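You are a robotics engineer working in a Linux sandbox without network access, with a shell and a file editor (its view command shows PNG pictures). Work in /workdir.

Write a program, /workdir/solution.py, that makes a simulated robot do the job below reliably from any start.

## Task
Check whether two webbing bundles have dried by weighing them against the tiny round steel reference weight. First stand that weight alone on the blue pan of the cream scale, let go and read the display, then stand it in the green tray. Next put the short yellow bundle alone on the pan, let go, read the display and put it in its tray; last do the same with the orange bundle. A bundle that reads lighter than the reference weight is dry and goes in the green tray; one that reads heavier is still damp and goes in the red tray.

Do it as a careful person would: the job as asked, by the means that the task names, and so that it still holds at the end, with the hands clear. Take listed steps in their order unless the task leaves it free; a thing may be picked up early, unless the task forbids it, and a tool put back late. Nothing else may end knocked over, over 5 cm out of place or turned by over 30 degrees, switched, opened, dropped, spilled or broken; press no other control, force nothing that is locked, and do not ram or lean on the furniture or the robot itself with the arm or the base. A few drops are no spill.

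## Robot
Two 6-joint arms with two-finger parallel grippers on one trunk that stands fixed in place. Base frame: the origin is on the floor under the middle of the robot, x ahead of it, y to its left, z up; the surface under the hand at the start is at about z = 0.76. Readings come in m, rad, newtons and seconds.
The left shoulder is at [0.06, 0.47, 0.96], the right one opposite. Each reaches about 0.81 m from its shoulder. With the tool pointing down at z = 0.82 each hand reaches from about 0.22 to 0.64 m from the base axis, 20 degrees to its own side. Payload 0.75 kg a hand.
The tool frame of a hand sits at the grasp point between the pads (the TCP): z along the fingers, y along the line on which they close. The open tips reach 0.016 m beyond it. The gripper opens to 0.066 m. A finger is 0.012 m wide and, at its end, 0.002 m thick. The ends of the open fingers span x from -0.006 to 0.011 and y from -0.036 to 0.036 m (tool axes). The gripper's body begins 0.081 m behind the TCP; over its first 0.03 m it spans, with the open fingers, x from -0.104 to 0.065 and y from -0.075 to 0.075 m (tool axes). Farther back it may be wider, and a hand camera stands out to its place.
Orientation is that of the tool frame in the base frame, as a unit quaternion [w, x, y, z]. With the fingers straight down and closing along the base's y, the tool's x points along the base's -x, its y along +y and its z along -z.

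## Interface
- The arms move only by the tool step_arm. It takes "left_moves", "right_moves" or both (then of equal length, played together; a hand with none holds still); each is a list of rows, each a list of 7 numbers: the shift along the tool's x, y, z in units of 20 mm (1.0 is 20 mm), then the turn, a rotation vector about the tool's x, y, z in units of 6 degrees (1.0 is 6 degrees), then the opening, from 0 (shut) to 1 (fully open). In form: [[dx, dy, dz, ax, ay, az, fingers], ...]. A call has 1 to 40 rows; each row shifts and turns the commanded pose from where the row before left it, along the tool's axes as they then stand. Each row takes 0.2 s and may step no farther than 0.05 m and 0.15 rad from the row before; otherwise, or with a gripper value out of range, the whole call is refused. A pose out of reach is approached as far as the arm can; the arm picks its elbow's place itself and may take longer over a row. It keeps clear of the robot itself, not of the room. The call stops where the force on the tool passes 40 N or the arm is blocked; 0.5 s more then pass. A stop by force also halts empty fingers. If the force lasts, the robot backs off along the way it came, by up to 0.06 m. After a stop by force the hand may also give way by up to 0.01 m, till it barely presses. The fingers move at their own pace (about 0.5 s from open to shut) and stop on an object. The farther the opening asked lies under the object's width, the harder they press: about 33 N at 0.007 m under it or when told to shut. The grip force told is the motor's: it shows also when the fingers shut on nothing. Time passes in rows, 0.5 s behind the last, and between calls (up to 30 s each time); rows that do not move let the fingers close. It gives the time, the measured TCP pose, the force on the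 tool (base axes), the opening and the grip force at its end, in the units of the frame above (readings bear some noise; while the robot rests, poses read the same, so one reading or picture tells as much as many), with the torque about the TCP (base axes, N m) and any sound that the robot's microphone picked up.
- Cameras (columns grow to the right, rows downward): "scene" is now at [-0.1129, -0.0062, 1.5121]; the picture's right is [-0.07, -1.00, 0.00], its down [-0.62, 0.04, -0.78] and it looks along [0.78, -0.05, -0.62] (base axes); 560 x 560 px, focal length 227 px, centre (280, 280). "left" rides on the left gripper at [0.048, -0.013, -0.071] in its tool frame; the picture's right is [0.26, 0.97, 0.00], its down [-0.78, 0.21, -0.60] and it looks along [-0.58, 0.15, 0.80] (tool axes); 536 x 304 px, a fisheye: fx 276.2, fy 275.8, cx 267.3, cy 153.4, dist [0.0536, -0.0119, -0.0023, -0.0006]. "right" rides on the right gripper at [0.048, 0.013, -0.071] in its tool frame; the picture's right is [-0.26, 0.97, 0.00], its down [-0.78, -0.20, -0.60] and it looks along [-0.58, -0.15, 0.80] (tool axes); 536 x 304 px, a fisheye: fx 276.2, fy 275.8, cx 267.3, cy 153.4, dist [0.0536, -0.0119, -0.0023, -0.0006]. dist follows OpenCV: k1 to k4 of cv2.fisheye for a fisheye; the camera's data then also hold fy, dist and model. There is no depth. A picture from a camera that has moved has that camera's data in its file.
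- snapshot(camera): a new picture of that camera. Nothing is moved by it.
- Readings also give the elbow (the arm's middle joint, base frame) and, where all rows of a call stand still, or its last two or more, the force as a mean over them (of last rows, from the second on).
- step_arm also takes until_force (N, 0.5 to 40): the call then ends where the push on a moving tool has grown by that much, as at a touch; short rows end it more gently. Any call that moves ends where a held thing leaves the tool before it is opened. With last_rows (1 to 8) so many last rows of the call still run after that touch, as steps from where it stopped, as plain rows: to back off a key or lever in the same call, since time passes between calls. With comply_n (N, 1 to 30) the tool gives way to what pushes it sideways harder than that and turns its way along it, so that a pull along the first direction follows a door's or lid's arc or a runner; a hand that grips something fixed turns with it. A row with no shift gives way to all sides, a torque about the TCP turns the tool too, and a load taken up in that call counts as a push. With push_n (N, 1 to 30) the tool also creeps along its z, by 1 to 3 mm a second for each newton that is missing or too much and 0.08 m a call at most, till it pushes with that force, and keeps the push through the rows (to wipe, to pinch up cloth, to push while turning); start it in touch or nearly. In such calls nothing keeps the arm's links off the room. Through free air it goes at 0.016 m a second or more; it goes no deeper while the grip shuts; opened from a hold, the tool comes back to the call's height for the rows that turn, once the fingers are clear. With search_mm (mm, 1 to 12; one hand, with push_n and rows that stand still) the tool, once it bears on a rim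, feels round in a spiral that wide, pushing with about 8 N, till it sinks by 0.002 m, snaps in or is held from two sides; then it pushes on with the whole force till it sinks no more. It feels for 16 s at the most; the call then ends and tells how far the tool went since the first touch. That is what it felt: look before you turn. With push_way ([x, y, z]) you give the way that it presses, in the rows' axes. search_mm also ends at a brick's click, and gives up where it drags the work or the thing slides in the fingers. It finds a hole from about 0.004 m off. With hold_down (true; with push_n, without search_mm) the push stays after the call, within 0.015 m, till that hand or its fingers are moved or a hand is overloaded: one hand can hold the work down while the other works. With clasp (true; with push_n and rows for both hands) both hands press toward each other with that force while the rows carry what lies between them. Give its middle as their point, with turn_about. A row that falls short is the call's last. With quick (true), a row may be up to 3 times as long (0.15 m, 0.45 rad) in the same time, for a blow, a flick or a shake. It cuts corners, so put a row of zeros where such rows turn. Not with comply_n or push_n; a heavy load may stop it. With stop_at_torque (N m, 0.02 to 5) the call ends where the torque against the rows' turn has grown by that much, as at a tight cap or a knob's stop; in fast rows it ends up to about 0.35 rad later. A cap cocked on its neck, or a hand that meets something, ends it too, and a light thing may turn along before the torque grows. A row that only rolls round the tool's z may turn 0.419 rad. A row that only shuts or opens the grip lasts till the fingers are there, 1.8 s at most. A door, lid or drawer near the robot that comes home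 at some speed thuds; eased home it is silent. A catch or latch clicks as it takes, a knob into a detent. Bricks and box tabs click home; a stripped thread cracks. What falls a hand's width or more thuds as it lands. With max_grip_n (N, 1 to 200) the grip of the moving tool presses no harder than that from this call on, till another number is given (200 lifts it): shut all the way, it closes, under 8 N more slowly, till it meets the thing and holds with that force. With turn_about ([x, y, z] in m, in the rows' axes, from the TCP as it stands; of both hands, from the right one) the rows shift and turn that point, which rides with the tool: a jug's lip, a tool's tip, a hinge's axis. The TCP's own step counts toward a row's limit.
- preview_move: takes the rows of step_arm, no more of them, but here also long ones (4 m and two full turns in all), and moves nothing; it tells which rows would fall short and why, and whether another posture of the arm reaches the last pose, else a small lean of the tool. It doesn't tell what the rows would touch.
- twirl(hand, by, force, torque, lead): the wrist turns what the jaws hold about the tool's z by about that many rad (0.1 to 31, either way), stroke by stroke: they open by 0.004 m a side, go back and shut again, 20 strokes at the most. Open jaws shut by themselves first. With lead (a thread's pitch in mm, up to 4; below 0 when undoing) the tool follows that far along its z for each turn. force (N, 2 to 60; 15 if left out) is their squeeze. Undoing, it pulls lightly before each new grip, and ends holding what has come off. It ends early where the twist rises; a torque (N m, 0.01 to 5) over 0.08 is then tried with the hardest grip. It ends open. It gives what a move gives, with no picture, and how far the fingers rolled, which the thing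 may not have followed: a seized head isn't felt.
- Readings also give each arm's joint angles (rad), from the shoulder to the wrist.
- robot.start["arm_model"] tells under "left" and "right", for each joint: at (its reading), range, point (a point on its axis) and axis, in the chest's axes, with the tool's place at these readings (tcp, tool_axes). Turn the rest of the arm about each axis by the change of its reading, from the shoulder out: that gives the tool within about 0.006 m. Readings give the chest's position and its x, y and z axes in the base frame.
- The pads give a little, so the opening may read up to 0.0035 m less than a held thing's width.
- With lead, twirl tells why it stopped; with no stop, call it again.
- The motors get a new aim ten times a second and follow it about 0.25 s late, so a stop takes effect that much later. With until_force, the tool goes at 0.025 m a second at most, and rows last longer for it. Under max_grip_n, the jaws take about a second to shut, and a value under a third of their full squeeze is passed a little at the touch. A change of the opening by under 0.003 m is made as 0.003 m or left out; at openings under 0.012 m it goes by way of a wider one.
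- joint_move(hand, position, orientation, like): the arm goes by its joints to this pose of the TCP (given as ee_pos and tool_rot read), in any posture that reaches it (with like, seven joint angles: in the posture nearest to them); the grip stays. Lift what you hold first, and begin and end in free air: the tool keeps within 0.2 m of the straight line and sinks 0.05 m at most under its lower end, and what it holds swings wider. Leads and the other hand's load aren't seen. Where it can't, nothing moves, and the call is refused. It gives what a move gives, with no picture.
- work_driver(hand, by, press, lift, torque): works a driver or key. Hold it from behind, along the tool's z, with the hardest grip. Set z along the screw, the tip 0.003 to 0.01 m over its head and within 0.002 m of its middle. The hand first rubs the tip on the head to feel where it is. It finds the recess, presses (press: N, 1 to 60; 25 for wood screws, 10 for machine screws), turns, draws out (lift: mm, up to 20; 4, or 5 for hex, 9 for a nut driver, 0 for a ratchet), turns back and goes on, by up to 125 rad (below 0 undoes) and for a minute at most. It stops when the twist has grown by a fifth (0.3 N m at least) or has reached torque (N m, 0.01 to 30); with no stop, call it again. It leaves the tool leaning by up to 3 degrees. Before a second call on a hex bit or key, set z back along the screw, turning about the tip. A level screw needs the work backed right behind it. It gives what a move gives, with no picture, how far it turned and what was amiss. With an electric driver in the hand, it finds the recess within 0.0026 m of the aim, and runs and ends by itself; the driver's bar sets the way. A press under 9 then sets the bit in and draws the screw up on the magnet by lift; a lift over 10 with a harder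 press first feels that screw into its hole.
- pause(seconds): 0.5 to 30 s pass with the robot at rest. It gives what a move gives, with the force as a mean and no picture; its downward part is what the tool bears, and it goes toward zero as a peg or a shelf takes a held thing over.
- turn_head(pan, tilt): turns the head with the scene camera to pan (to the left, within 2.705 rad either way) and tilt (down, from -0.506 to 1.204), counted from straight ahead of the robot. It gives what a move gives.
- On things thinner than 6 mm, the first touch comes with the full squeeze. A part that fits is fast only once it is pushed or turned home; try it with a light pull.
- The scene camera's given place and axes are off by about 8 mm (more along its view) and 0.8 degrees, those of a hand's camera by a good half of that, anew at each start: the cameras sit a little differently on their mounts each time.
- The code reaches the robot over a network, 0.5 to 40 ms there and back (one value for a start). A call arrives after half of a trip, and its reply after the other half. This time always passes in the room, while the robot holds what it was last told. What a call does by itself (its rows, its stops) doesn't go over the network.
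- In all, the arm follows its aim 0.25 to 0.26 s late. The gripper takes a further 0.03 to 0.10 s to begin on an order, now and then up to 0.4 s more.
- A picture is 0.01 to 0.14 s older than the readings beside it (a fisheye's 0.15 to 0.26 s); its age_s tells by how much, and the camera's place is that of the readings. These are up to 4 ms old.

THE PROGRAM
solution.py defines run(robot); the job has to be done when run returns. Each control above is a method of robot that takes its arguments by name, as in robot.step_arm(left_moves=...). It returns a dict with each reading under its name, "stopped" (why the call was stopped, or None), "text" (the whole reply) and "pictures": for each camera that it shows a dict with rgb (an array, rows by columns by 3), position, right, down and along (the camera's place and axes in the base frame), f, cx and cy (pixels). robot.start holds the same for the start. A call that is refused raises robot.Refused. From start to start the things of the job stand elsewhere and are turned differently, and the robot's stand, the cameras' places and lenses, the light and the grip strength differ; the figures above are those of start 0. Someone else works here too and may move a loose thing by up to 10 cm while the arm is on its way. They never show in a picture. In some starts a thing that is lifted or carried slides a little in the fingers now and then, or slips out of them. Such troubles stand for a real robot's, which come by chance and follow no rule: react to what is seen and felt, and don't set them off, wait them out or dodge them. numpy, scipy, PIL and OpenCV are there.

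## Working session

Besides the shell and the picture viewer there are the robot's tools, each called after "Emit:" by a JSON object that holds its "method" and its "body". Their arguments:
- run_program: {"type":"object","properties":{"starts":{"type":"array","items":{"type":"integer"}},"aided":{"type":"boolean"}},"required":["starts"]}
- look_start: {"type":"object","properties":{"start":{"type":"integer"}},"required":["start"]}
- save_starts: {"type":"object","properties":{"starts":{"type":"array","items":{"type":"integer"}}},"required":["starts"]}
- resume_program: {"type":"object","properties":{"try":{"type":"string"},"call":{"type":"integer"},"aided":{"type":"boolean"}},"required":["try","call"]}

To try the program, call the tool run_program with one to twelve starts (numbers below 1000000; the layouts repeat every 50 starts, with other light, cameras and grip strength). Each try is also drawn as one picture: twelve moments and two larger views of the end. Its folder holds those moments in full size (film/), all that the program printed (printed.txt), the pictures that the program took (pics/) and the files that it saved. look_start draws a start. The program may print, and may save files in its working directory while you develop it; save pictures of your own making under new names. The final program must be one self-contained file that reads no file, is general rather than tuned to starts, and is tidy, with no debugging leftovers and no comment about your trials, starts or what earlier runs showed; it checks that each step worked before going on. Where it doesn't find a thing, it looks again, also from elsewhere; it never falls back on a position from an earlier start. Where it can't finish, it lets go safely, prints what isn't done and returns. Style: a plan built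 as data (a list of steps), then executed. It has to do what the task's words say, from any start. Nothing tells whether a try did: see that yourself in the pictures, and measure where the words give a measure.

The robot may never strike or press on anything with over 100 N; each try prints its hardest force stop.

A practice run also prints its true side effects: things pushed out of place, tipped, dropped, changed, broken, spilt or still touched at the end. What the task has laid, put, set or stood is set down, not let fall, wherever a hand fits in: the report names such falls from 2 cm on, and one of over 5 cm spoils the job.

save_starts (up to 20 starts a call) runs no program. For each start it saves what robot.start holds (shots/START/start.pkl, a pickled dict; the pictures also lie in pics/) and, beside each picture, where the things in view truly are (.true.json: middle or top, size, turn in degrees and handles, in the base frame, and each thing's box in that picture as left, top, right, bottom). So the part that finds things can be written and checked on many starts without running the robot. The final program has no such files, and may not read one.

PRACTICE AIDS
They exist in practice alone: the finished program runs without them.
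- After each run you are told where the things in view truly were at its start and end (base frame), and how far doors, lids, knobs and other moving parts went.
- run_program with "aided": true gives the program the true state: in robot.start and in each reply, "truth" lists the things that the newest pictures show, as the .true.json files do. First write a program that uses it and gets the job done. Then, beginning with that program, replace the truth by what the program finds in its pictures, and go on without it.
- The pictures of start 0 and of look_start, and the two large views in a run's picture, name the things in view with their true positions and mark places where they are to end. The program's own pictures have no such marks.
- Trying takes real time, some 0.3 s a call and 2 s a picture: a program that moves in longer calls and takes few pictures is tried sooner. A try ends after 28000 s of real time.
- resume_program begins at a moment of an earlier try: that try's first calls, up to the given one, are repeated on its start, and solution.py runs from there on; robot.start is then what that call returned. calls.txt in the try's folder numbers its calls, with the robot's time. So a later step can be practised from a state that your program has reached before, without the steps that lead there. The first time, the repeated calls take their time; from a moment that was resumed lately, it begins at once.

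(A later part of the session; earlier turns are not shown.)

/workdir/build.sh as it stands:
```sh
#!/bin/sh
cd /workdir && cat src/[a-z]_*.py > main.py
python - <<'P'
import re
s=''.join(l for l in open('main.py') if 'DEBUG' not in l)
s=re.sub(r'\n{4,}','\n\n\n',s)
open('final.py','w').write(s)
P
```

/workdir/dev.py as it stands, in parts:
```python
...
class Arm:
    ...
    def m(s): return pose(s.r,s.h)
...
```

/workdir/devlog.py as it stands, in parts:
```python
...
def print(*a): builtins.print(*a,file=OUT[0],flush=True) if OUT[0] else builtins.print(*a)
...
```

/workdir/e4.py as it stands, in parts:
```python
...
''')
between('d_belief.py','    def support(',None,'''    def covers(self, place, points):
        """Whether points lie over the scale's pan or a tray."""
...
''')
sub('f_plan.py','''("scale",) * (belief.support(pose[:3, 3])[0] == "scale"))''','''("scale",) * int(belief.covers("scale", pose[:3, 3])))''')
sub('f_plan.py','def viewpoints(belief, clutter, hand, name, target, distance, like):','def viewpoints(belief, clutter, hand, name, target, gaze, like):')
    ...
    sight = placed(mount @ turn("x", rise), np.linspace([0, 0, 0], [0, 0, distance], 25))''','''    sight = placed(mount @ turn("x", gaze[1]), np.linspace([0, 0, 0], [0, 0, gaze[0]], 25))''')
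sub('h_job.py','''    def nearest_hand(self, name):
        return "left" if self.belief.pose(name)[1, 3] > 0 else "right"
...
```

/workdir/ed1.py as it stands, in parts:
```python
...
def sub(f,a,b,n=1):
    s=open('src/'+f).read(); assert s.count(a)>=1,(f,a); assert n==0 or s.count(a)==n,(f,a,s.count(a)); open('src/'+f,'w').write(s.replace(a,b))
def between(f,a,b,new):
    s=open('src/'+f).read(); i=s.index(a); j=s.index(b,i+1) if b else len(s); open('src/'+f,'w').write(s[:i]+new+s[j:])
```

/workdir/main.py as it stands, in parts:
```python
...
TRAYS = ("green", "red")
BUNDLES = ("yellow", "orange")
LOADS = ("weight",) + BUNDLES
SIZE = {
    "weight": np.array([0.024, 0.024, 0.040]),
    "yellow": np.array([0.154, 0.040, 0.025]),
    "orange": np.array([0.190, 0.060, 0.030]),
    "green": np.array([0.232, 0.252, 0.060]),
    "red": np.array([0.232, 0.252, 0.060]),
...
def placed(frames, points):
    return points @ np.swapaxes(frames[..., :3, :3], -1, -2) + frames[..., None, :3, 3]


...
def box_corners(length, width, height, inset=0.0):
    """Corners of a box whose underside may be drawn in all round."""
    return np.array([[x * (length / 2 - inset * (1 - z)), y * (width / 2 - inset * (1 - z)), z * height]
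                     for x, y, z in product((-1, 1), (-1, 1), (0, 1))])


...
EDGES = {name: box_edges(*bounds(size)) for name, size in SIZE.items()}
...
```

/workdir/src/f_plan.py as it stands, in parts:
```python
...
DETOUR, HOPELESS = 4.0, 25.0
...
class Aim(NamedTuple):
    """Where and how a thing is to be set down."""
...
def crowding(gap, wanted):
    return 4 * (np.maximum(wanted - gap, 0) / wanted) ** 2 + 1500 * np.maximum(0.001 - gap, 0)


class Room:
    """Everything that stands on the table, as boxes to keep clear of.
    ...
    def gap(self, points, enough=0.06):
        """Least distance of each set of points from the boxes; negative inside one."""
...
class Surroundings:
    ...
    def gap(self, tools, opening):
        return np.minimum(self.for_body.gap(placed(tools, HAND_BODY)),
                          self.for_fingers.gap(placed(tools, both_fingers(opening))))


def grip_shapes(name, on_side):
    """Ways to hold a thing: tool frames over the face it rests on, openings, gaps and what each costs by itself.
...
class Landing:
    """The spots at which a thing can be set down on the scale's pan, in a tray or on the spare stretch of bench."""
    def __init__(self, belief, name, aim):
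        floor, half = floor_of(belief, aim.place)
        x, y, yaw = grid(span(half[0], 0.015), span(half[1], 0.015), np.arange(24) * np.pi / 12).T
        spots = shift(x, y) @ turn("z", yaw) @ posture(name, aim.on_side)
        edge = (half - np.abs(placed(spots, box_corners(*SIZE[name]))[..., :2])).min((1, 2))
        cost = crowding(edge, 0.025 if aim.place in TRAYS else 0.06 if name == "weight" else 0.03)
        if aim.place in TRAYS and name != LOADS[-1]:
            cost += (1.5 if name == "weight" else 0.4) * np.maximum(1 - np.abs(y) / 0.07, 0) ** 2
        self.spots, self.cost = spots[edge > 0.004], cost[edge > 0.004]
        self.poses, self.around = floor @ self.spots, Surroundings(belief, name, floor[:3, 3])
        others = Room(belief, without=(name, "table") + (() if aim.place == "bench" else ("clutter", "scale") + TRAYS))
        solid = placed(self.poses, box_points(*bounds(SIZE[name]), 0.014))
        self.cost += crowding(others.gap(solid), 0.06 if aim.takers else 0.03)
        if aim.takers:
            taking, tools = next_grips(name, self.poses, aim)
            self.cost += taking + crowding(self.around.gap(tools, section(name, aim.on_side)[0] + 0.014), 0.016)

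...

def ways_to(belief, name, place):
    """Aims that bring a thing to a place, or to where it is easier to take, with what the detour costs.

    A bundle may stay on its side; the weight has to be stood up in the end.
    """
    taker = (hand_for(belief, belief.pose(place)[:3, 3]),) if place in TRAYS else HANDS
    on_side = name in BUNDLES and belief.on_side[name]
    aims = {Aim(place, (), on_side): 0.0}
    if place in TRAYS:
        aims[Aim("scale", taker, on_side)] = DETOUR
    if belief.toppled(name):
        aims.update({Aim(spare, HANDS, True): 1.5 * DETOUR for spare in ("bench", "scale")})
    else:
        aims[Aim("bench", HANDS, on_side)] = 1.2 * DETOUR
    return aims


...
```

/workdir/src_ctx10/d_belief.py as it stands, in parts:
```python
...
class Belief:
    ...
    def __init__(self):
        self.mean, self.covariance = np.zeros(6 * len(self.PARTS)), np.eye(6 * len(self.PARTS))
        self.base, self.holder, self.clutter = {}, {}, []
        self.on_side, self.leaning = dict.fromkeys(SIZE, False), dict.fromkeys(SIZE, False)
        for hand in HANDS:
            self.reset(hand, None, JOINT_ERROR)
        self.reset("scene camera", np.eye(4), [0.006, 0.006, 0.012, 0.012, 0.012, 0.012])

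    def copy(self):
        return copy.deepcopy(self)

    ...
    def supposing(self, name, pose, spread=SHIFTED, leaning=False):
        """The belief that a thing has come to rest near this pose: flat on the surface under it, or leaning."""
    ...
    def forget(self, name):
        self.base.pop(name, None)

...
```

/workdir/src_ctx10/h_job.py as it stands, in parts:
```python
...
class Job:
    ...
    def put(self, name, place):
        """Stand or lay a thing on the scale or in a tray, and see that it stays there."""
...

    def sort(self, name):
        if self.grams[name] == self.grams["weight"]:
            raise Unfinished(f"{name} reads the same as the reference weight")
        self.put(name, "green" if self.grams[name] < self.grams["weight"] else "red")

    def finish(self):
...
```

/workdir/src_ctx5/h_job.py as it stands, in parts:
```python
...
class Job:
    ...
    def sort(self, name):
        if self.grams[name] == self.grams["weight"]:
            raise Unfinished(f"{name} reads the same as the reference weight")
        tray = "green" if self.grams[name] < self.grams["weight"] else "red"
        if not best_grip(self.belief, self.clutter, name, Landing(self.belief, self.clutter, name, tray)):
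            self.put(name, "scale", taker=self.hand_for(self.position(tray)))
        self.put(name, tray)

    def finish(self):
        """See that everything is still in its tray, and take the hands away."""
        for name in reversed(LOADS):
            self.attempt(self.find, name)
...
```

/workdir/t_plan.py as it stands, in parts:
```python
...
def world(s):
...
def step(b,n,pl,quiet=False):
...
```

```bash
cd /workdir && python - <<'P'
from ed1 import *
sub('d_belief.py','''        self.base, self.holder, self.clutter = {}, {}, []
''','''        self.base, self.holder, self.clutter = {}, {}, []
        self.awaited = None  # a bundle for which room has to be left in a tray
''')
sub('f_plan.py','''        if aim.takers:
            taking,''','''        if aim.place in TRAYS and belief.awaited not in (None, name):
            self.cost += room_left(belief, name, self.poses, aim.place)
        if aim.takers:
            taking,''')
sub('f_plan.py','''def ways_to(''','''def room_left(belief, name, poses, tray):
    """For a thing at these poses in a tray, the least cost of laying the awaited bundle beside it."""
    belief, other = belief.copy(), belief.awaited
    belief.forget(name)
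    landing, outline = Landing(belief, other, Aim(tray)), placed(poses, EDGES[name][::4])
    costs = np.full(len(poses), HOPELESS / 2)
    for pose, cost in zip(landing.poses[landing.cost < 4], landing.cost[landing.cost < 4]):
        bundle = Room(belief.supposing(other, pose), without={"table", "clutter", *SIZE} - {other})
        costs = np.minimum(costs, cost + 2 * crowding(bundle.gap(outline), 0.05))
    return costs


def ways_to(''')
sub('h_job.py','''        self.put(name, "green" if self.grams[name] < self.grams["weight"] else "red")
''','''        tray = "green" if self.grams[name] < self.grams["weight"] else "red"
        for other in BUNDLES:
            if self.homes.get(other) == tray:
                self.belief.awaited = name
                self.put(other, tray)
                self.belief.awaited = None
        self.put(name, tray)
''')
sub('h_job.py','''    def sort(self, name):
''','''    def sort(self, name):
        """Put a bundle in the tray that its reading calls for; one that lies there already is moved aside first."""
''')
P
./build.sh; cat > t_share.py <<'P'
from t_plan import *
import cv2
ims=[]
for s in map(int,sys.argv[1:]):
  for tray in TRAYS:
    b=world(s); print(s,tray)
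    for n,pl in [('weight','scale'),('weight','green'),('yellow','scale'),('yellow',tray),('orange','scale')]: b=step(b,n,pl,True) or b
    b.awaited='orange'; b=step(b,'yellow',tray) or b; b.awaited=None
    b=step(b,'orange',tray) or b
    im=np.full((300,300,3),255,np.uint8); c=b.pose(tray)[:2,3]
    for n in (tray,)+LOADS:
        sz=SIZE[n]-([.018,.018,0] if n==tray else 0)
        cv2.polylines(im,[cv2.convexHull(np.int32((placed(b.pose(n),box_corners(*sz))[:,:2]-c)*1000+150))],True,(0,0,0))
    ims.append(im)
cv2.imwrite('v/m.png',np.hstack(ims))
P
python t_share.py 0 38 43 | cut -c1-190
```

```text
0 green
   yel gre gre r C3.1 [ 0.415 -0.281  0.79 ] hd -77 tilt-20 roll -4 op66 clr 23 off 16 q6 1.3 -> [ 0.415 -0.31   0.79 ] hd -77 tilt-20 roll -4 c2.6 clr23 [1.9 0.5 0.9 1.3] 5.8s
   ora gre sca* l C7.9 [0.521 0.061 0.89 ] hd -90 tilt 40 roll  0 op66 clr 38 off  4 q6 1.3 -> [0.506 0.02  0.89 ] hd -90 tilt 40 roll  0 c1.8 clr38 [ 1.  -0.7  1.   1.2] 1.3s
   ora gre ben** r C7.7 [0.506 0.001 0.89 ] hd  90 tilt 40 roll  0 op66 clr 38 off-14 q6 -1.2 -> [ 0.444 -0.57   0.786] hd -90 tilt 40 roll  0 c0.5 clr38 [ 2.  -0.9  0.9  2.3] 2.9s
   ora gre ben** r C11.4 [ 0.444 -0.589  0.785] hd -90 tilt-10 roll  0 op66 clr 22 off  5 q6 1.0 -> [ 0.445 -0.575  0.785] hd -75 tilt-10 roll  0 c0.2 clr30 [1.8 0.2 0.9 0.9] 7.1s
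   ora gre sca* r C11.7 [ 0.447 -0.584  0.786] hd 105 tilt 40 roll  0 op66 clr 17 off 14 q6 -2.6 -> [ 0.568 -0.005  0.89 ] hd  30 tilt 40 roll  0 c1.2 clr38 [ 0.9 -0.3  0.7  0.4] 5.9s
   ora gre sca* r C15.6 [ 0.568 -0.005  0.89 ] hd  30 tilt 40 roll  0 op66 clr 38 off 14 q6 0.4 -> [ 0.568 -0.005  0.89 ] hd  30 tilt 40 roll  0 c1.2 clr38 [ 0.9 -0.3  0.7  0.4] 1.2s
LOOP
0 red
   yel red red l C1.1 [0.535 0.347 0.79 ] hd  45 tilt  0 roll -4 op56 clr 44 off  3 q6 -1.0 -> [0.481 0.312 0.79 ] hd -90 tilt  0 roll -4 c0.6 clr23 [ 1.6 -0.   1.   1.2] 4.5s
   ora red red l C4.1 [0.521 0.059 0.89 ] hd -90 tilt 30 roll  0 op66 clr 55 off  2 q6 1.1 -> [0.56  0.332 0.79 ] hd -90 tilt 30 roll  0 c2.1 clr9 [ 1.4 -0.6  1.   1.8] 0.5s
38 green
   yel gre gre r C3.3 [ 0.451 -0.349  0.79 ] hd 133 tilt-20 roll -4 op66 clr 25 off 16 q6 -1.4 -> [ 0.415 -0.36   0.79 ] hd -77 tilt-20 roll -4 c2.8 clr23 [1.9 0.4 0.9 1.1] 7.9s
   ora gre sca* l C7.4 [0.558 0.018 0.89 ] hd -60 tilt 40 roll  0 op66 clr 38 off-14 q6 0.6 -> [0.521 0.02  0.89 ] hd -90 tilt 40 roll  0 c1.2 clr38 [ 0.9 -0.7  1.   1.2] 1.1s
   ora gre ben** r C8.0 [ 0.521 -0.008  0.89 ] hd  90 tilt 40 roll  0 op66 clr 38 off 14 q6 -1.2 -> [ 0.444 -0.62   0.786] hd -90 tilt 40 roll  0 c0.4 clr38 [ 2.  -1.   0.9  2.3] 2.9s
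   ora gre sca* r C10.6 [ 0.444 -0.63   0.786] hd -90 tilt 40 roll  0 op66 clr 38 off  4 q6 2.3 -> [ 0.577 -0.025  0.89 ] hd  45 tilt 40 roll  0 c0.3 clr38 [ 1.   0.1  0.6 -0.2] 6.1s
   ora gre ben** r C12.1 [ 0.577 -0.025  0.89 ] hd  45 tilt 40 roll  0 op66 clr 38 off  4 q6 -0.2 -> [ 0.444 -0.63   0.786] hd -90 tilt 40 roll  0 c0.4 clr38 [ 2.  -1.   0.9  2.3] 3.0s
   ora gre sca* r C14.6 [ 0.444 -0.63   0.786] hd -90 tilt 40 roll  0 op66 clr 38 off  4 q6 2.3 -> [ 0.577 -0.025  0.89 ] hd  45 tilt 40 roll  0 c0.3 clr38 [ 1.   0.1  0.6 -0.2] 6.1s
LOOP
38 red
   yel red red l C1.1 [0.535 0.297 0.79 ] hd  45 tilt  0 roll -4 op56 clr 44 off  3 q6 -1.1 -> [0.481 0.262 0.79 ] hd -90 tilt  0 roll -4 c0.6 clr23 [ 1.5 -0.   1.1  1.1] 4.6s
   ora red red l C5.1 [0.568 0.001 0.89 ] hd -60 tilt 40 roll  0 op66 clr 38 off  6 q6 0.5 -> [0.56  0.274 0.79 ] hd -90 tilt 40 roll  0 c2.3 clr8 [ 1.4 -0.8  1.   1.9] 0.4s
43 green
   yel gre gre r C3.9 [ 0.467 -0.215  0.79 ] hd  60 tilt  0 roll -4 op56 clr 12 off 17 q6 -0.4 -> [ 0.467 -0.216  0.79 ] hd 180 tilt  0 roll -4 c3.0 clr19 [ 1.6  0.1  0.9 -2.7] 6.7s
   ora gre sca* l C11.1 [0.521 0.11  0.89 ] hd -90 tilt 40 roll  0 op66 clr 38 off  4 q6 1.5 -> [0.522 0.068 0.89 ] hd-105 tilt 40 roll  0 c5.0 clr38 [ 0.9 -0.7  1.3  1.5] 1.1s
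   ora gre ben** r C8.9 [0.515 0.041 0.89 ] hd  75 tilt 40 roll  0 op66 clr 38 off-24 q6 -0.8 -> [ 0.444 -0.51   0.786] hd -90 tilt 40 roll  0 c0.5 clr38 [ 1.9 -0.8  1.   2.4] 1.7s
   ora gre gre r C5.6 [ 0.444 -0.538  0.785] hd -90 tilt  0 roll  0 op66 clr 40 off  3 q6 1.4 -> [ 0.453 -0.289  0.789] hd  -0 tilt  0 roll  0 c4.0 clr5 [ 1.7 -0.   0.9  0.4] 1.7s
43 red
   yel red red l C1.0 [0.523 0.338 0.79 ] hd  15 tilt  0 roll -4 op56 clr 19 off -3 q6 -0.5 -> [0.481 0.362 0.79 ] hd -90 tilt  0 roll -4 c0.7 clr23 [ 1.7 -0.   1.   1.3] 3.5s
   ora red red l C3.5 [0.521 0.106 0.89 ] hd -90 tilt 20 roll  0 op66 clr 60 off  1 q6 1.1 -> [0.56  0.381 0.79 ] hd -90 tilt 20 roll  0 c1.7 clr11 [ 1.4 -0.4  1.   1.7] 0.5s
```

View /workdir/v/m.png

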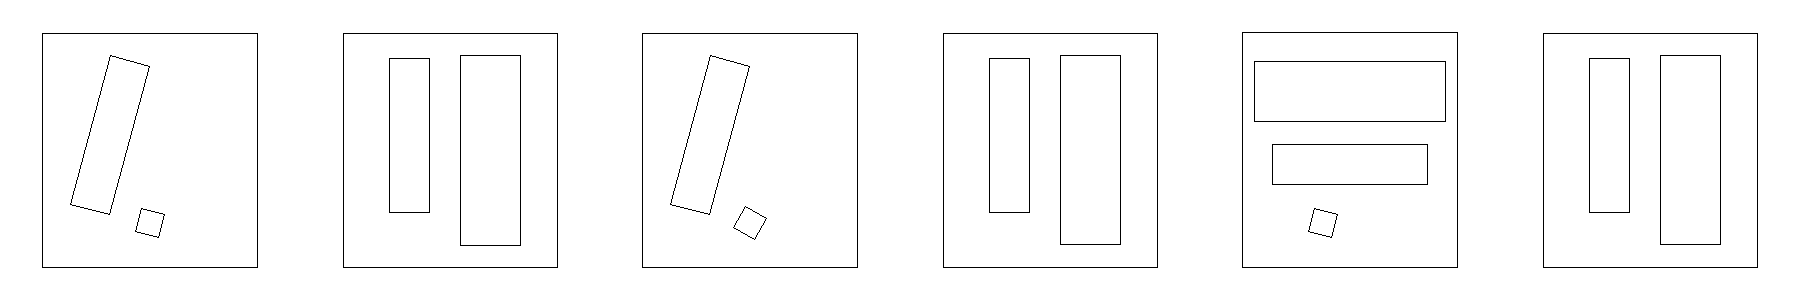

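```bash
cd /workdir && python - <<'P'
from ed1 import *
between('f_plan.py','''    landing, outline = Landing(belief, other, Aim(tray))''','''        bundle = Room(''','''    landing, outline = Landing(belief, other, Aim(tray)), placed(poses, EDGES[name][::4])
    tools, openings, _, own_cost = grip_shapes(other, False)
    plain = np.argmin(own_cost)
    alone = landing.cost + crowding(landing.around.gap(landing.poses @ tools[plain], openings[plain]), 0.028)
    costs = np.full(len(poses), HOPELESS / 2)
    for pose, cost in zip(landing.poses[alone < 8], alone[alone < 8]):
''')
P
./build.sh; python t_share.py 0 38 43 1 2| cut -c1-190 | grep -v " red"
```

```text
0 green
   yel gre ben** r C5.3 [ 0.411 -0.27   0.789] hd -75 tilt-10 roll  0 op64 clr 14 off  5 q6 1.6 -> [ 0.445 -0.575  0.785] hd -75 tilt-10 roll  0 c0.2 clr30 [1.8 0.2 0.9 0.9] 21.5s
   yel gre gre r C7.6 [ 0.435 -0.543  0.788] hd -76 tilt 10 roll  4 op66 clr 54 off-29 q6 1.4 -> [ 0.408 -0.252  0.792] hd  -1 tilt 10 roll  4 c6.5 clr20 [ 2.  -0.1  0.5  0.6] 23.9s
   ora gre sca* l C7.9 [0.521 0.061 0.89 ] hd -90 tilt 40 roll  0 op66 clr 38 off  4 q6 1.3 -> [0.506 0.02  0.89 ] hd -90 tilt 40 roll  0 c1.8 clr38 [ 1.  -0.7  1.   1.2] 1.3s
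   ora gre ben** r C7.7 [0.506 0.001 0.89 ] hd  90 tilt 40 roll  0 op66 clr 38 off-14 q6 -1.2 -> [ 0.444 -0.57   0.786] hd -90 tilt 40 roll  0 c0.5 clr38 [ 2.  -0.9  0.9  2.3] 2.1s
   ora gre gre r C4.6 [ 0.444 -0.586  0.786] hd -90 tilt 10 roll  0 op66 clr 40 off  1 q6 1.6 -> [ 0.451 -0.324  0.79 ] hd  -0 tilt 10 roll  0 c3.0 clr10 [ 2.  -0.1  0.6  0.5] 1.2s
38 green
   yel gre ben** r C5.2 [ 0.464 -0.36   0.79 ] hd -45 tilt 10 roll  0 op64 clr 28 off -1 q6 1.3 -> [ 0.444 -0.636  0.786] hd -75 tilt 10 roll  0 c0.2 clr39 [ 1.9 -0.2  0.7  1.1] 26.4s
   yel gre gre r C7.9 [ 0.447 -0.637  0.787] hd -75 tilt  0 roll -9 op57 clr 18 off -3 q6 1.0 -> [ 0.453 -0.401  0.791] hd  -0 tilt  0 roll -9 c7.2 clr5 [ 1.9 -0.2  0.8  0.4] 25.5s
   ora gre sca* l C7.4 [0.558 0.018 0.89 ] hd -60 tilt 40 roll  0 op66 clr 38 off-14 q6 0.6 -> [0.521 0.02  0.89 ] hd -90 tilt 40 roll  0 c1.2 clr38 [ 0.9 -0.7  1.   1.2] 1.1s
   ora gre ben** r C8.0 [ 0.521 -0.008  0.89 ] hd  90 tilt 40 roll  0 op66 clr 38 off 14 q6 -1.2 -> [ 0.444 -0.62   0.786] hd -90 tilt 40 roll  0 c0.4 clr38 [ 2.  -1.   0.9  2.3] 2.2s
   ora gre gre r C4.6 [ 0.444 -0.636  0.786] hd -90 tilt 10 roll  0 op66 clr 40 off -1 q6 1.4 -> [ 0.451 -0.33   0.79 ] hd  -0 tilt 10 roll  0 c3.0 clr10 [ 2.  -0.1  0.6  0.5] 0.9s
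43 green
   yel gre ben** r C5.6 [ 0.467 -0.217  0.79 ] hd  60 tilt 10 roll  0 op64 clr 17 off 19 q6 -0.6 -> [ 0.434 -0.489  0.786] hd -60 tilt 10 roll  0 c0.3 clr53 [ 2.1 -0.3  0.6  1.3] 15.7s
   yel gre gre r C6.8 [ 0.459 -0.532  0.786] hd -60 tilt 10 roll  0 op64 clr 28 off-31 q6 1.1 -> [ 0.481 -0.201  0.79 ] hd  -0 tilt 10 roll  0 c5.9 clr23 [ 1.6 -0.1  0.8  0.7] 19.1s
   ora gre sca* l C11.1 [0.521 0.11  0.89 ] hd -90 tilt 40 roll  0 op66 clr 38 off  4 q6 1.5 -> [0.522 0.068 0.89 ] hd-105 tilt 40 roll  0 c5.0 clr38 [ 0.9 -0.7  1.3  1.5] 1.0s
   ora gre ben** r C8.9 [0.515 0.041 0.89 ] hd  75 tilt 40 roll  0 op66 clr 38 off-24 q6 -0.8 -> [ 0.444 -0.51   0.786] hd -90 tilt 40 roll  0 c0.5 clr38 [ 1.9 -0.8  1.   2.4] 1.6s
   ora gre gre r C4.6 [ 0.444 -0.536  0.786] hd -90 tilt 10 roll  0 op66 clr 40 off  1 q6 1.7 -> [ 0.451 -0.274  0.79 ] hd  -0 tilt 10 roll  0 c3.0 clr10 [ 1.9 -0.1  0.6  0.6] 1.1s
1 green
   yel gre ben** r C5.3 [ 0.411 -0.27   0.789] hd -75 tilt-10 roll  0 op64 clr 14 off  5 q6 1.6 -> [ 0.445 -0.575  0.785] hd -75 tilt-10 roll  0 c0.2 clr30 [1.8 0.2 0.9 0.9] 21.5s
   yel gre gre r C7.6 [ 0.435 -0.543  0.788] hd -76 tilt 10 roll  4 op66 clr 54 off-29 q6 1.4 -> [ 0.408 -0.252  0.792] hd  -1 tilt 10 roll  4 c6.5 clr20 [ 2.  -0.1  0.5  0.6] 24.3s
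   ora gre sca* l C7.9 [0.521 0.06  0.89 ] hd -90 tilt 40 roll  0 op66 clr 38 off  4 q6 1.3 -> [0.506 0.019 0.89 ] hd -90 tilt 40 roll  0 c1.8 clr38 [ 1.  -0.7  1.   1.2] 1.1s
   ora gre ben** r C7.7 [0.506 0.    0.89 ] hd  90 tilt 40 roll  0 op66 clr 38 off-14 q6 -1.2 -> [ 0.444 -0.57   0.786] hd -90 tilt 40 roll  0 c0.5 clr38 [ 2.  -0.9  0.9  2.3] 1.9s
   ora gre gre r C4.6 [ 0.444 -0.586  0.786] hd -90 tilt 10 roll  0 op66 clr 40 off  1 q6 1.6 -> [ 0.451 -0.324  0.79 ] hd  -0 tilt 10 roll  0 c3.0 clr10 [ 2.  -0.1  0.6  0.5] 1.1s
2 green
   yel gre ben** r C5.3 [ 0.464 -0.31   0.79 ] hd -45 tilt 10 roll  0 op64 clr 28 off  1 q6 1.4 -> [ 0.444 -0.6    0.786] hd -75 tilt 10 roll  0 c0.3 clr39 [ 2.  -0.2  0.7  1.2] 22.2s
   yel gre sca* r C5.4 [ 0.442 -0.595  0.786] hd -75 tilt 40 roll  0 op64 clr 38 off -4 q6 2.3 -> [ 0.562 -0.014  0.89 ] hd  30 tilt 40 roll  0 c0.4 clr38 [ 1.  -0.3  0.7  0.4] 22.8s
   yel gre sca* r C9.1 [ 0.562 -0.014  0.89 ] hd  30 tilt 40 roll  0 op64 clr 38 off -4 q6 0.4 -> [ 0.562 -0.014  0.89 ] hd  30 tilt 40 roll  0 c0.4 clr38 [ 1.  -0.3  0.7  0.4] 6.8s
   yel gre gre r C9.8 [ 0.537 -0.027  0.892] hd  33 tilt 30 roll -4 op66 clr 54 off-32 q6 0.4 -> [ 0.404 -0.25   0.792] hd   3 tilt 30 roll -4 c8.5 clr9 [ 2.2 -1.1  0.5  1.7] 6.5s
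   ora gre sca* l C7.9 [0.576 0.126 0.89 ] hd  -0 tilt 40 roll  0 op66 clr 38 off -4 q6 -1.1 -> [0.506 0.02  0.89 ] hd -90 tilt 40 roll  0 c1.8 clr38 [ 1.  -0.7  1.   1.2] 1.0s
   ora gre ben** r C7.7 [0.506 0.001 0.89 ] hd  90 tilt 40 roll  0 op66 clr 38 off 14 q6 -1.2 -> [ 0.444 -0.57   0.786] hd -90 tilt 40 roll  0 c0.5 clr38 [ 2.  -0.9  0.9  2.3] 2.0s
   ora gre gre r C4.6 [ 0.444 -0.586  0.786] hd -90 tilt 10 roll  0 op66 clr 40 off -1 q6 1.6 -> [ 0.451 -0.324  0.79 ] hd  -0 tilt 10 roll  0 c3.0 clr10 [ 2.  -0.1  0.6  0.5] 1.1s
```

View /workdir/v/m.png

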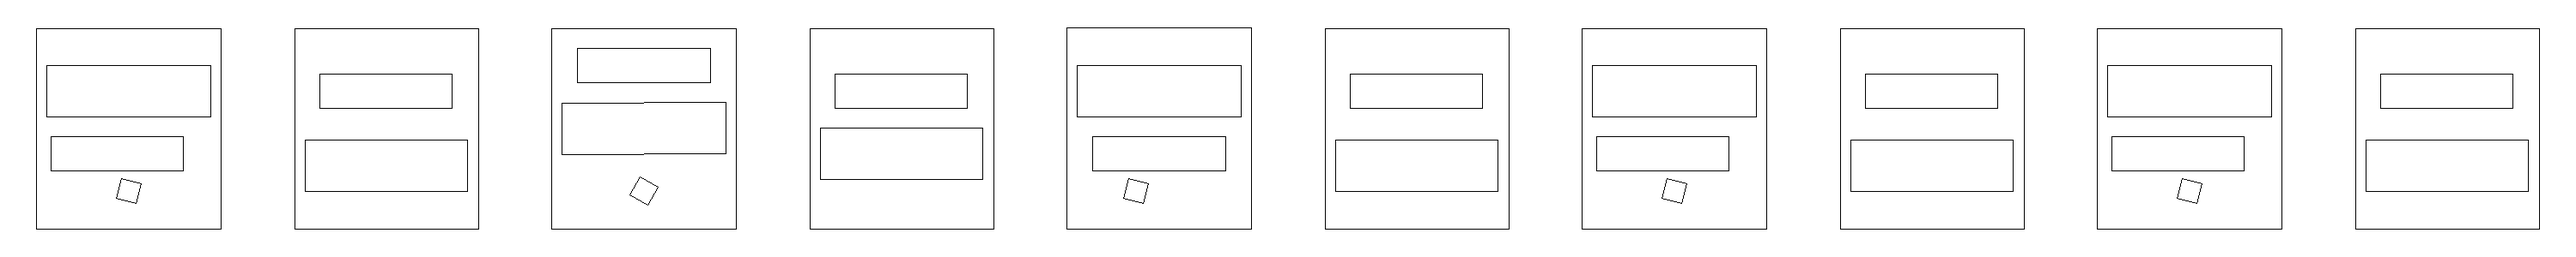

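```bash
cd /workdir; ls; wc -l src/*.py main.py final.py; cat build.sh; cat solution.py
```

```text
__pycache__
an1.py
an2.py
an3.py
an4.py
an5.py
an6.py
an7.py
an8.py
bc.py
build.sh
cal1.py
cal2.py
cal3.py
col.py
col2.py
col3.py
d1.py
d2.py
dev.py
dev_solution.py
devlog.py
e1.py
e2.py
e3.py
e4.py
e5.py
ed1.py
fallback1.py
final.py
fing.py
fr.py
lib0.py
m1.py
m2.py
m3.py
m4.py
m5.py
m6.py
main.py
meas.py
mont.py
pics
pnp0.py
raw.py
runs
shots
show.py
solution.py
src
src_ctx10
src_ctx4
src_ctx5
src_ctx6
start0
t_band.py
t_c2.py
t_c3.py
t_crate.py
t_grip.py
t_hover.py
t_l2.py
t_lean.py
t_lie.py
t_plan.py
t_replay.py
t_scene.py
t_see.py
t_share.py
t_spots.py
t_tight.py
t_wide.py
t_x.py
t_y.py
tab.py
v
v_spots.py
vis0.py
wc.py
wprof.py
ws.py
wt.py
x_cross.py
x_drop.py
x_drop2.py
   113 src/a_head.py
   125 src/b_geom.py
   206 src/c_pic.py
   178 src/d_belief.py
   459 src/e_see.py
   298 src/f_plan.py
    94 src/g_arm.py
   492 src/h_job.py
  1965 main.py
  1958 final.py
  5888 total
#!/bin/sh
cd /workdir && cat src/[a-z]_*.py > main.py
python - <<'P'
import re
s=''.join(l for l in open('main.py') if 'DEBUG' not in l)
s=re.sub(r'\n{4,}','\n\n\n',s)
open('final.py','w').write(s)
P
import sys
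sys.path.insert(0, '/workdir')
import devlog
def run(robot):
    devlog.run(robot)
```

```bash
cd /workdir; cat src/f_plan.py
```

```text
# ------------------------------------------------------------------ choosing grips, spots and viewpoints
# Choices are ranked by a cost: under 1 is easy, 4 is tight, and above HOPELESS is not tried.

DETOUR, HOPELESS = 4.0, 25.0
# Going down into a narrow gap, a finger's slanted back may ease a loose tray aside: so far, up to this height.
YIELDING = ((0.0, 0.012), (0.007, 0.03), (0.014, 0.045), (0.021, 0.06))
HAND_BODY = np.vstack([box_edges(*block, 0.02) for block in HAND_BLOCKS])


class Aim(NamedTuple):
    """Where and how a thing is to be set down."""
    place: str
    takers: tuple = ()  # hands of which one has to reach it there
    on_side: bool = False


class Grip(NamedTuple):
    hand: str
    tool: np.ndarray  # in the thing's frame
    opening: float
    gap: float  # between each open finger and the thing
    aim: Aim
    cost: float


def both_fingers(opening):
    """Points along the edges of both fingers, in the tool frame; the opening may be an array."""
    finger = finger_points(0.0, 1) + np.multiply.outer(opening / 2, [[0, 1, 0]])
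    return np.concatenate([finger, finger * [1, -1, 1]], -2)


def hand_points(opening):
    return np.vstack([both_fingers(opening), HAND_BODY])


def raised(frames, lift):
    return shift(z=lift) @ frames


def within_reach(hand, tools, reach=LONGEST_REACH):
    """Tool frames, drawn toward the shoulder where the arm would be stretched out."""
    wrists = tools[..., :3, 3] - WRIST_TO_TCP * tools[..., :3, 2] - SHOULDER[hand]
    excess = np.maximum(np.linalg.norm(wrists, axis=-1, keepdims=True) - reach, 0)
    return shift(*np.moveaxis(-excess * unit(wrists), -1, 0)) @ tools


def hand_for(belief, position):
    return "left" if position[1] > belief.pose("scale")[1, 3] else "right"


def strain(hand, tools):
    """How hard it is for an arm to hold the tool a little above these frames."""
    joints = joints_for(hand, raised(tools, 0.04))
    return ((np.abs(joints - np.clip(joints, *JOINT_EASE)) / JOINT_GIVE) ** 4).sum(-1) + 0.05 * joints[..., 5] ** 2


def crowding(gap, wanted):
    return 4 * (np.maximum(wanted - gap, 0) / wanted) ** 2 + 1500 * np.maximum(0.001 - gap, 0)


class Room:
    """Everything that stands on the table, as boxes to keep clear of.

    With a spot, all beyond the wall of a tray that holds it is solid, and so are the other trays, which may yield.
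    """

    def __init__(self, belief, without=(), spot=None, yielding=False):
        boxes = [(shift(z=TABLE_Z), np.r_[low, 0], np.r_[high, CLUTTER_HEIGHT])
                 for low, high in belief.clutter if "clutter" not in without]
        if "table" not in without:
            boxes.append((shift(0.8, 0, TABLE_Z - 0.1), *bounds(np.array([1.1, 2.0, 0.1]))))
        for name in SIZE:
            if name in without or not belief.knows(name) or belief.holder[name]:
                continue
            low, high = bounds(SIZE[name])
            if name in TRAYS and (spot is None or belief.covers(name, spot)):
                beyond = [0.0, 0.0, 0.0] if spot is None else [0.05, 0.05, 0.0]
                for wall in np.eye(3, dtype=bool)[:2]:
                    boxes.append((belief.pose(name), low - beyond, np.where(wall, low + TRAY_WALL, high)))
                    boxes.append((belief.pose(name), np.where(wall, high - TRAY_WALL, low), high + beyond))
            elif name in TRAYS and yielding:
                boxes += [(belief.pose(name), low + [by, by, 0], np.r_[high[:2] - by, top]) for by, top in YIELDING]
            else:
                boxes.append((belief.pose(name), low, high))
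        self.boxes = [(inverse(pose @ shift(*(low + high) / 2)), (high - low) / 2) for pose, low, high in boxes]

    def gap(self, points, enough=0.06):
        """Least distance of each set of points from the boxes; negative inside one."""
        least = np.full(points.shape[:-2], enough)
        flat = points.reshape(-1, 3)
        extent = grid(*zip(flat.min(0, initial=9), flat.max(0, initial=-9)))
        for into, half in self.boxes:
            corners = placed(into, extent)
            if np.all(corners.min(0) < half + enough) and np.all(corners.max(0) > -half - enough):
                beyond = np.abs(placed(into, points)) - half
                distance = np.linalg.norm(np.maximum(beyond, 0), axis=-1) + np.minimum(beyond.max(-1), 0)
                least = np.minimum(least, distance.min(-1))
        return least


class Surroundings:
    """What a hand has to keep clear of at a thing. Its fingers may come close to a spot where that rests flat."""

    def __init__(self, belief, name, spot, yielding=False):
        self.for_body = self.for_fingers = Room(belief, (name,))
        if spot is not None:
            under = ("table", "scale") if belief.covers("scale", spot) else ("table",)
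            self.for_fingers = Room(belief, (name,) + under, spot, yielding)

    def gap(self, tools, opening):
        return np.minimum(self.for_body.gap(placed(tools, HAND_BODY)),
                          self.for_fingers.gap(placed(tools, both_fingers(opening))))


def grip_shapes(name, on_side):
    """Ways to hold a thing: tool frames over the face it rests on, openings, gaps and what each costs by itself.

    Those that differ only by a turn that leaves the thing the same are given once.
    """
    width, height = section(name, on_side)
    if name in BUNDLES:
        tilt, roll, offset, gap, skew = grid(np.radians(np.arange(-20, 41, 10)), np.radians(span(18, 4.5)), span(0.04, 0.01),
                                             [0.004, 0.007, 0.012] if width < 0.05 else [0.012], [0.0]).T
        across = width * np.cos(roll) + (height - 0.004) * np.abs(np.sin(roll))
        tip_height = max(0.007, height - 0.028) - 0.012 * np.abs(roll)
    elif on_side:
        skews = span(np.pi, np.pi / 24)[1:]
        skews = skews[np.abs(np.abs(np.sin(skews)) - 0.72) > 0.18]
        tilt, roll, gap, skew = np.vstack([grid(span(0.8, 0.09), [0.0], [0.014], [0, np.pi]),
                                           grid(span(0.8, 0.16), [0.0], [0.007], skews)]).T
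        offset, tip_height = 0.002 + 0.0055 * np.sin(skew) ** 2, 0.002
        across = width * np.abs(np.cos(skew)) + np.abs(np.sin(skew)) * (0.02 + 0.02 * np.sin(skew) ** 2)
    else:
        tilt, roll, offset, gap, skew = grid(np.radians([0, 10, 20, 27, 34, 42]), [0.0], [0.0], [0.009, 0.016], [0.0]).T
        across, tip_height = width, 0.006
    opening = np.minimum(across + 2 * gap, FULL_OPENING)
    gap = (opening - across) / 2
    rolled = shift(offset, 0, min(height / 2, 0.015)) @ turn("x", roll)
    slanted = pointing(skew, tilt) @ shift(*-PINCH)
    lowest_tip = placed(rolled @ slanted, both_fingers(opening))[..., 2].min(-1)
    tools = rolled @ shift(z=(tip_height - lowest_tip) / np.cos(roll)) @ slanted
    cost = ((offset * SIZE[name][1] / 0.0014) ** 2 + (roll / 0.25) ** 2 + (roll / 0.27) ** 6 + 0.4 * (tilt / 0.6) ** 2
            + 1.5 * (0.003 / np.maximum(gap, 1e-4)) ** 2 + 4 * np.sin(2 * skew) ** 2 + np.sin(skew) ** 2)
    if name == "weight" and on_side:
        cost += (np.maximum(tilt - 0.3, 0) / 0.2) ** 2  # the camera would see it from too low
    return tools, opening, gap, cost


def square(tools):
    """Whether tool frames over a lying thing close square across it."""
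    return np.abs(tools[..., 0, 1]) < 0.01


def next_grips(name, poses, aim):
    """For a thing at these poses, the least cost at which a taker grips it with a well-slanted hand, and how."""
    tools, _, _, cost = grip_shapes(name, aim.on_side)
    if name == "weight" and aim.on_side:
        tools = tools[(np.abs(tools[:, 0, 2] + 0.63) < 0.06) & square(tools)]
        cost = np.zeros(len(tools))
    else:
        plain = (tools[:, 2, 2] > -0.9) & (np.abs(tools[:, 2, 1]) < 0.01) & (cost < cost.min() + 3.5)
        tools, cost = np.concatenate(turn("z", [[0], [np.pi]]) @ tools[plain]), np.tile(cost[plain] - cost[plain].min(), 2)
    footings = poses @ inverse(posture(name, aim.on_side))
    costs = cost[:, None] + [np.min([strain(hand, footings @ tool) for hand in aim.takers], axis=0) for tool in tools]
    return costs.min(0), footings @ tools[costs.argmin(0)]


def floor_of(belief, place):
    """Frame and half size of the surface that takes things at a place."""
    if place == "scale":
        return belief.pose(place) @ shift(*PAN_MIDDLE), PAN_HALF - 0.015
    if place == "bench":
        tray = min((belief.pose(name)[:2, 3] for name in TRAYS), key=lambda middle: middle[1])
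        return shift(*(tray + SPARE_MIDDLE), TABLE_Z), SPARE_HALF
    return belief.pose(place) @ shift(z=TRAY_FLOOR), SIZE[place][:2] / 2 - TRAY_WALL


class Landing:
    """The spots at which a thing can be set down on the scale's pan, in a tray or on the spare stretch of bench."""

    def __init__(self, belief, name, aim):
        floor, half = floor_of(belief, aim.place)
        x, y, yaw = grid(span(half[0], 0.015), span(half[1], 0.015), np.arange(24) * np.pi / 12).T
        spots = shift(x, y) @ turn("z", yaw) @ posture(name, aim.on_side)
        edge = (half - np.abs(placed(spots, box_corners(*SIZE[name]))[..., :2])).min((1, 2))
        cost = crowding(edge, 0.025 if aim.place in TRAYS else 0.06 if name == "weight" else 0.03)
        if aim.place in TRAYS and name != LOADS[-1]:
            cost += (1.5 if name == "weight" else 0.4) * np.maximum(1 - np.abs(y) / 0.07, 0) ** 2
        self.spots, self.cost = spots[edge > 0.004], cost[edge > 0.004]
        self.poses, self.around = floor @ self.spots, Surroundings(belief, name, floor[:3, 3])
        others = Room(belief, without=(name, "table") + (() if aim.place == "bench" else ("clutter", "scale") + TRAYS))
        solid = placed(self.poses, box_points(*bounds(SIZE[name]), 0.014))
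        self.cost += crowding(others.gap(solid), 0.06 if aim.takers else 0.03)
        if aim.place in TRAYS and belief.awaited not in (None, name):
            self.cost += room_left(belief, name, self.poses, aim.place)
        if aim.takers:
            taking, tools = next_grips(name, self.poses, aim)
            self.cost += taking + crowding(self.around.gap(tools, section(name, aim.on_side)[0] + 0.014), 0.016)

    def best(self, hand, tool, opening, to_beat=np.inf):
        """Cost and frame (over the place's floor) of the best spot for a thing held with this tool frame."""
        tools = self.poses @ tool
        cost = self.cost + strain(hand, tools)
        order, found = np.argsort(cost), None
        for batch in np.array_split(order, len(order) // 100 + 1):
            if cost[batch[0]] >= to_beat:
                break
            total = cost[batch] + crowding(self.around.gap(tools[batch], opening), 0.028)
            if total.min() < to_beat:
                to_beat, found = total.min(), self.spots[batch[np.argmin(total)]]
        return (np.inf, None) if found is None else (to_beat, found)


def room_left(belief, name, poses, tray):
    """For a thing at these poses in a tray, the least cost of laying the awaited bundle beside it."""
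    belief, other = belief.copy(), belief.awaited
    belief.forget(name)
    landing, outline = Landing(belief, other, Aim(tray)), placed(poses, EDGES[name][::4])
    tools, openings, _, own_cost = grip_shapes(other, False)
    plain = np.argmin(own_cost)
    alone = landing.cost + crowding(landing.around.gap(landing.poses @ tools[plain], openings[plain]), 0.028)
    costs = np.full(len(poses), HOPELESS / 2)
    for pose, cost in zip(landing.poses[alone < 8], alone[alone < 8]):
        bundle = Room(belief.supposing(other, pose), without={"table", "clutter", *SIZE} - {other})
        costs = np.minimum(costs, cost + 2 * crowding(bundle.gap(outline), 0.05))
    return costs


def ways_to(belief, name, place):
    """Aims that bring a thing to a place, or to where it is easier to take, with what the detour costs.

    A bundle may stay on its side; the weight has to be stood up in the end.
    """
    taker = (hand_for(belief, belief.pose(place)[:3, 3]),) if place in TRAYS else HANDS
    on_side = name in BUNDLES and belief.on_side[name]
    aims = {Aim(place, (), on_side): 0.0}
    if place in TRAYS:
        aims[Aim("scale", taker, on_side)] = DETOUR
    if belief.toppled(name):
        aims.update({Aim(spare, HANDS, True): 1.5 * DETOUR for spare in ("bench", "scale")})
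    else:
        aims[Aim("bench", HANDS, on_side)] = 1.2 * DETOUR
    return aims


def best_grip(belief, name, aims, failed=()):
    """The grip that serves best both to take a thing and to land it, or None.

    Each aim comes with a cost of its own. Grips count for less if they are like tool frames that have failed.
    """
    footing, into = belief.footing(name), inverse(posture(name, belief.on_side[name]))
    shapes, opening, gap, own_cost = grip_shapes(name, belief.on_side[name])
    count = 2 if name in BUNDLES else 1 if belief.toppled(name) else 24
    headings = turn("z", np.linspace(0, 2 * np.pi, count, endpoint=False))
    tools = footing @ headings[:, None] @ shapes
    spot, crowded = None if belief.leaning[name] else footing[:3, 3], np.inf
    for yielding, extra in ((False, 0.0), (True, 5.0)):
        around = Surroundings(belief, name, spot, yielding)
        crowded = np.minimum(crowded, extra + np.array([crowding(around.gap(row, opening), 0.016) for row in tools]))
    doubted = sum(2.5 * np.exp(-(((tools - tool) / [0.22, 0.22, 0.22, 0.025]) ** 2).sum((2, 3))) for tool in failed)
    costs = {hand: own_cost + crowded + doubted + strain(hand, tools) for hand in HANDS}
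    choices = sorted((cost, hand, k) for hand in HANDS for k, cost in enumerate(costs[hand].min(0)))
    least, best = HOPELESS, None
    for aim, detour in aims.items():
        if choices[0][0] + detour >= least:
            continue
        landing = Landing(belief, name, aim)
        for taking, hand, k in choices:
            if taking + detour + landing.cost.min() >= least:
                break
            if belief.toppled(name) and not (aim.on_side or square(shapes[k])):
                continue
            cost, spot = landing.best(hand, into @ shapes[k], opening[k], least - taking - detour)
            if spot is not None:
                least = taking + detour + cost
                tool = into @ headings[np.argmin(costs[hand][:, k])] @ shapes[k]
                best = Grip(hand, tool, opening[k], gap[k], aim, least)
    return best


def viewpoints(belief, hand, name, target, gaze, like):
    """Tool frames that show a target just above the fingertips: the one most like a given frame, then other ones."""
    heading, tilt = grid(np.arange(24) * np.pi / 12, np.radians([-10, 0, 10, 20, 30])).T
    mount, axes = belief.pose(hand + " camera"), pointing(heading, tilt)
    sight = placed(mount @ turn("x", gaze[1]), np.linspace([0, 0, 0], [0, 0, gaze[0]], 25))
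    tools = shift(*(target - placed(axes, sight)[:, -1]).T) @ axes
    cost = (strain(hand, raised(tools, -0.04)) + 0.5 * ((joints_for(hand, tools) - joints_for(hand, like)) ** 2).sum(1)
            + 2 * (tilt - 0.1) ** 2
            + crowding(Room(belief).gap(placed(tools, hand_points(FULL_OPENING))), 0.04)
            + crowding(Room(belief, without=(name, "table")).gap(placed(tools, sight[:-4])), 0.02))
    if belief.knows(name) and belief.toppled(name):
        cost += 12 * (unit(target - placed(tools, sight)[:, 0]) @ belief.pose(name)[:3, 2]) ** 2
    while cost.min() < HOPELESS:
        best = np.argmin(cost)
        yield tools[best]
        cost += 30 * (np.cos(heading - heading[best]) > 0.8)
```

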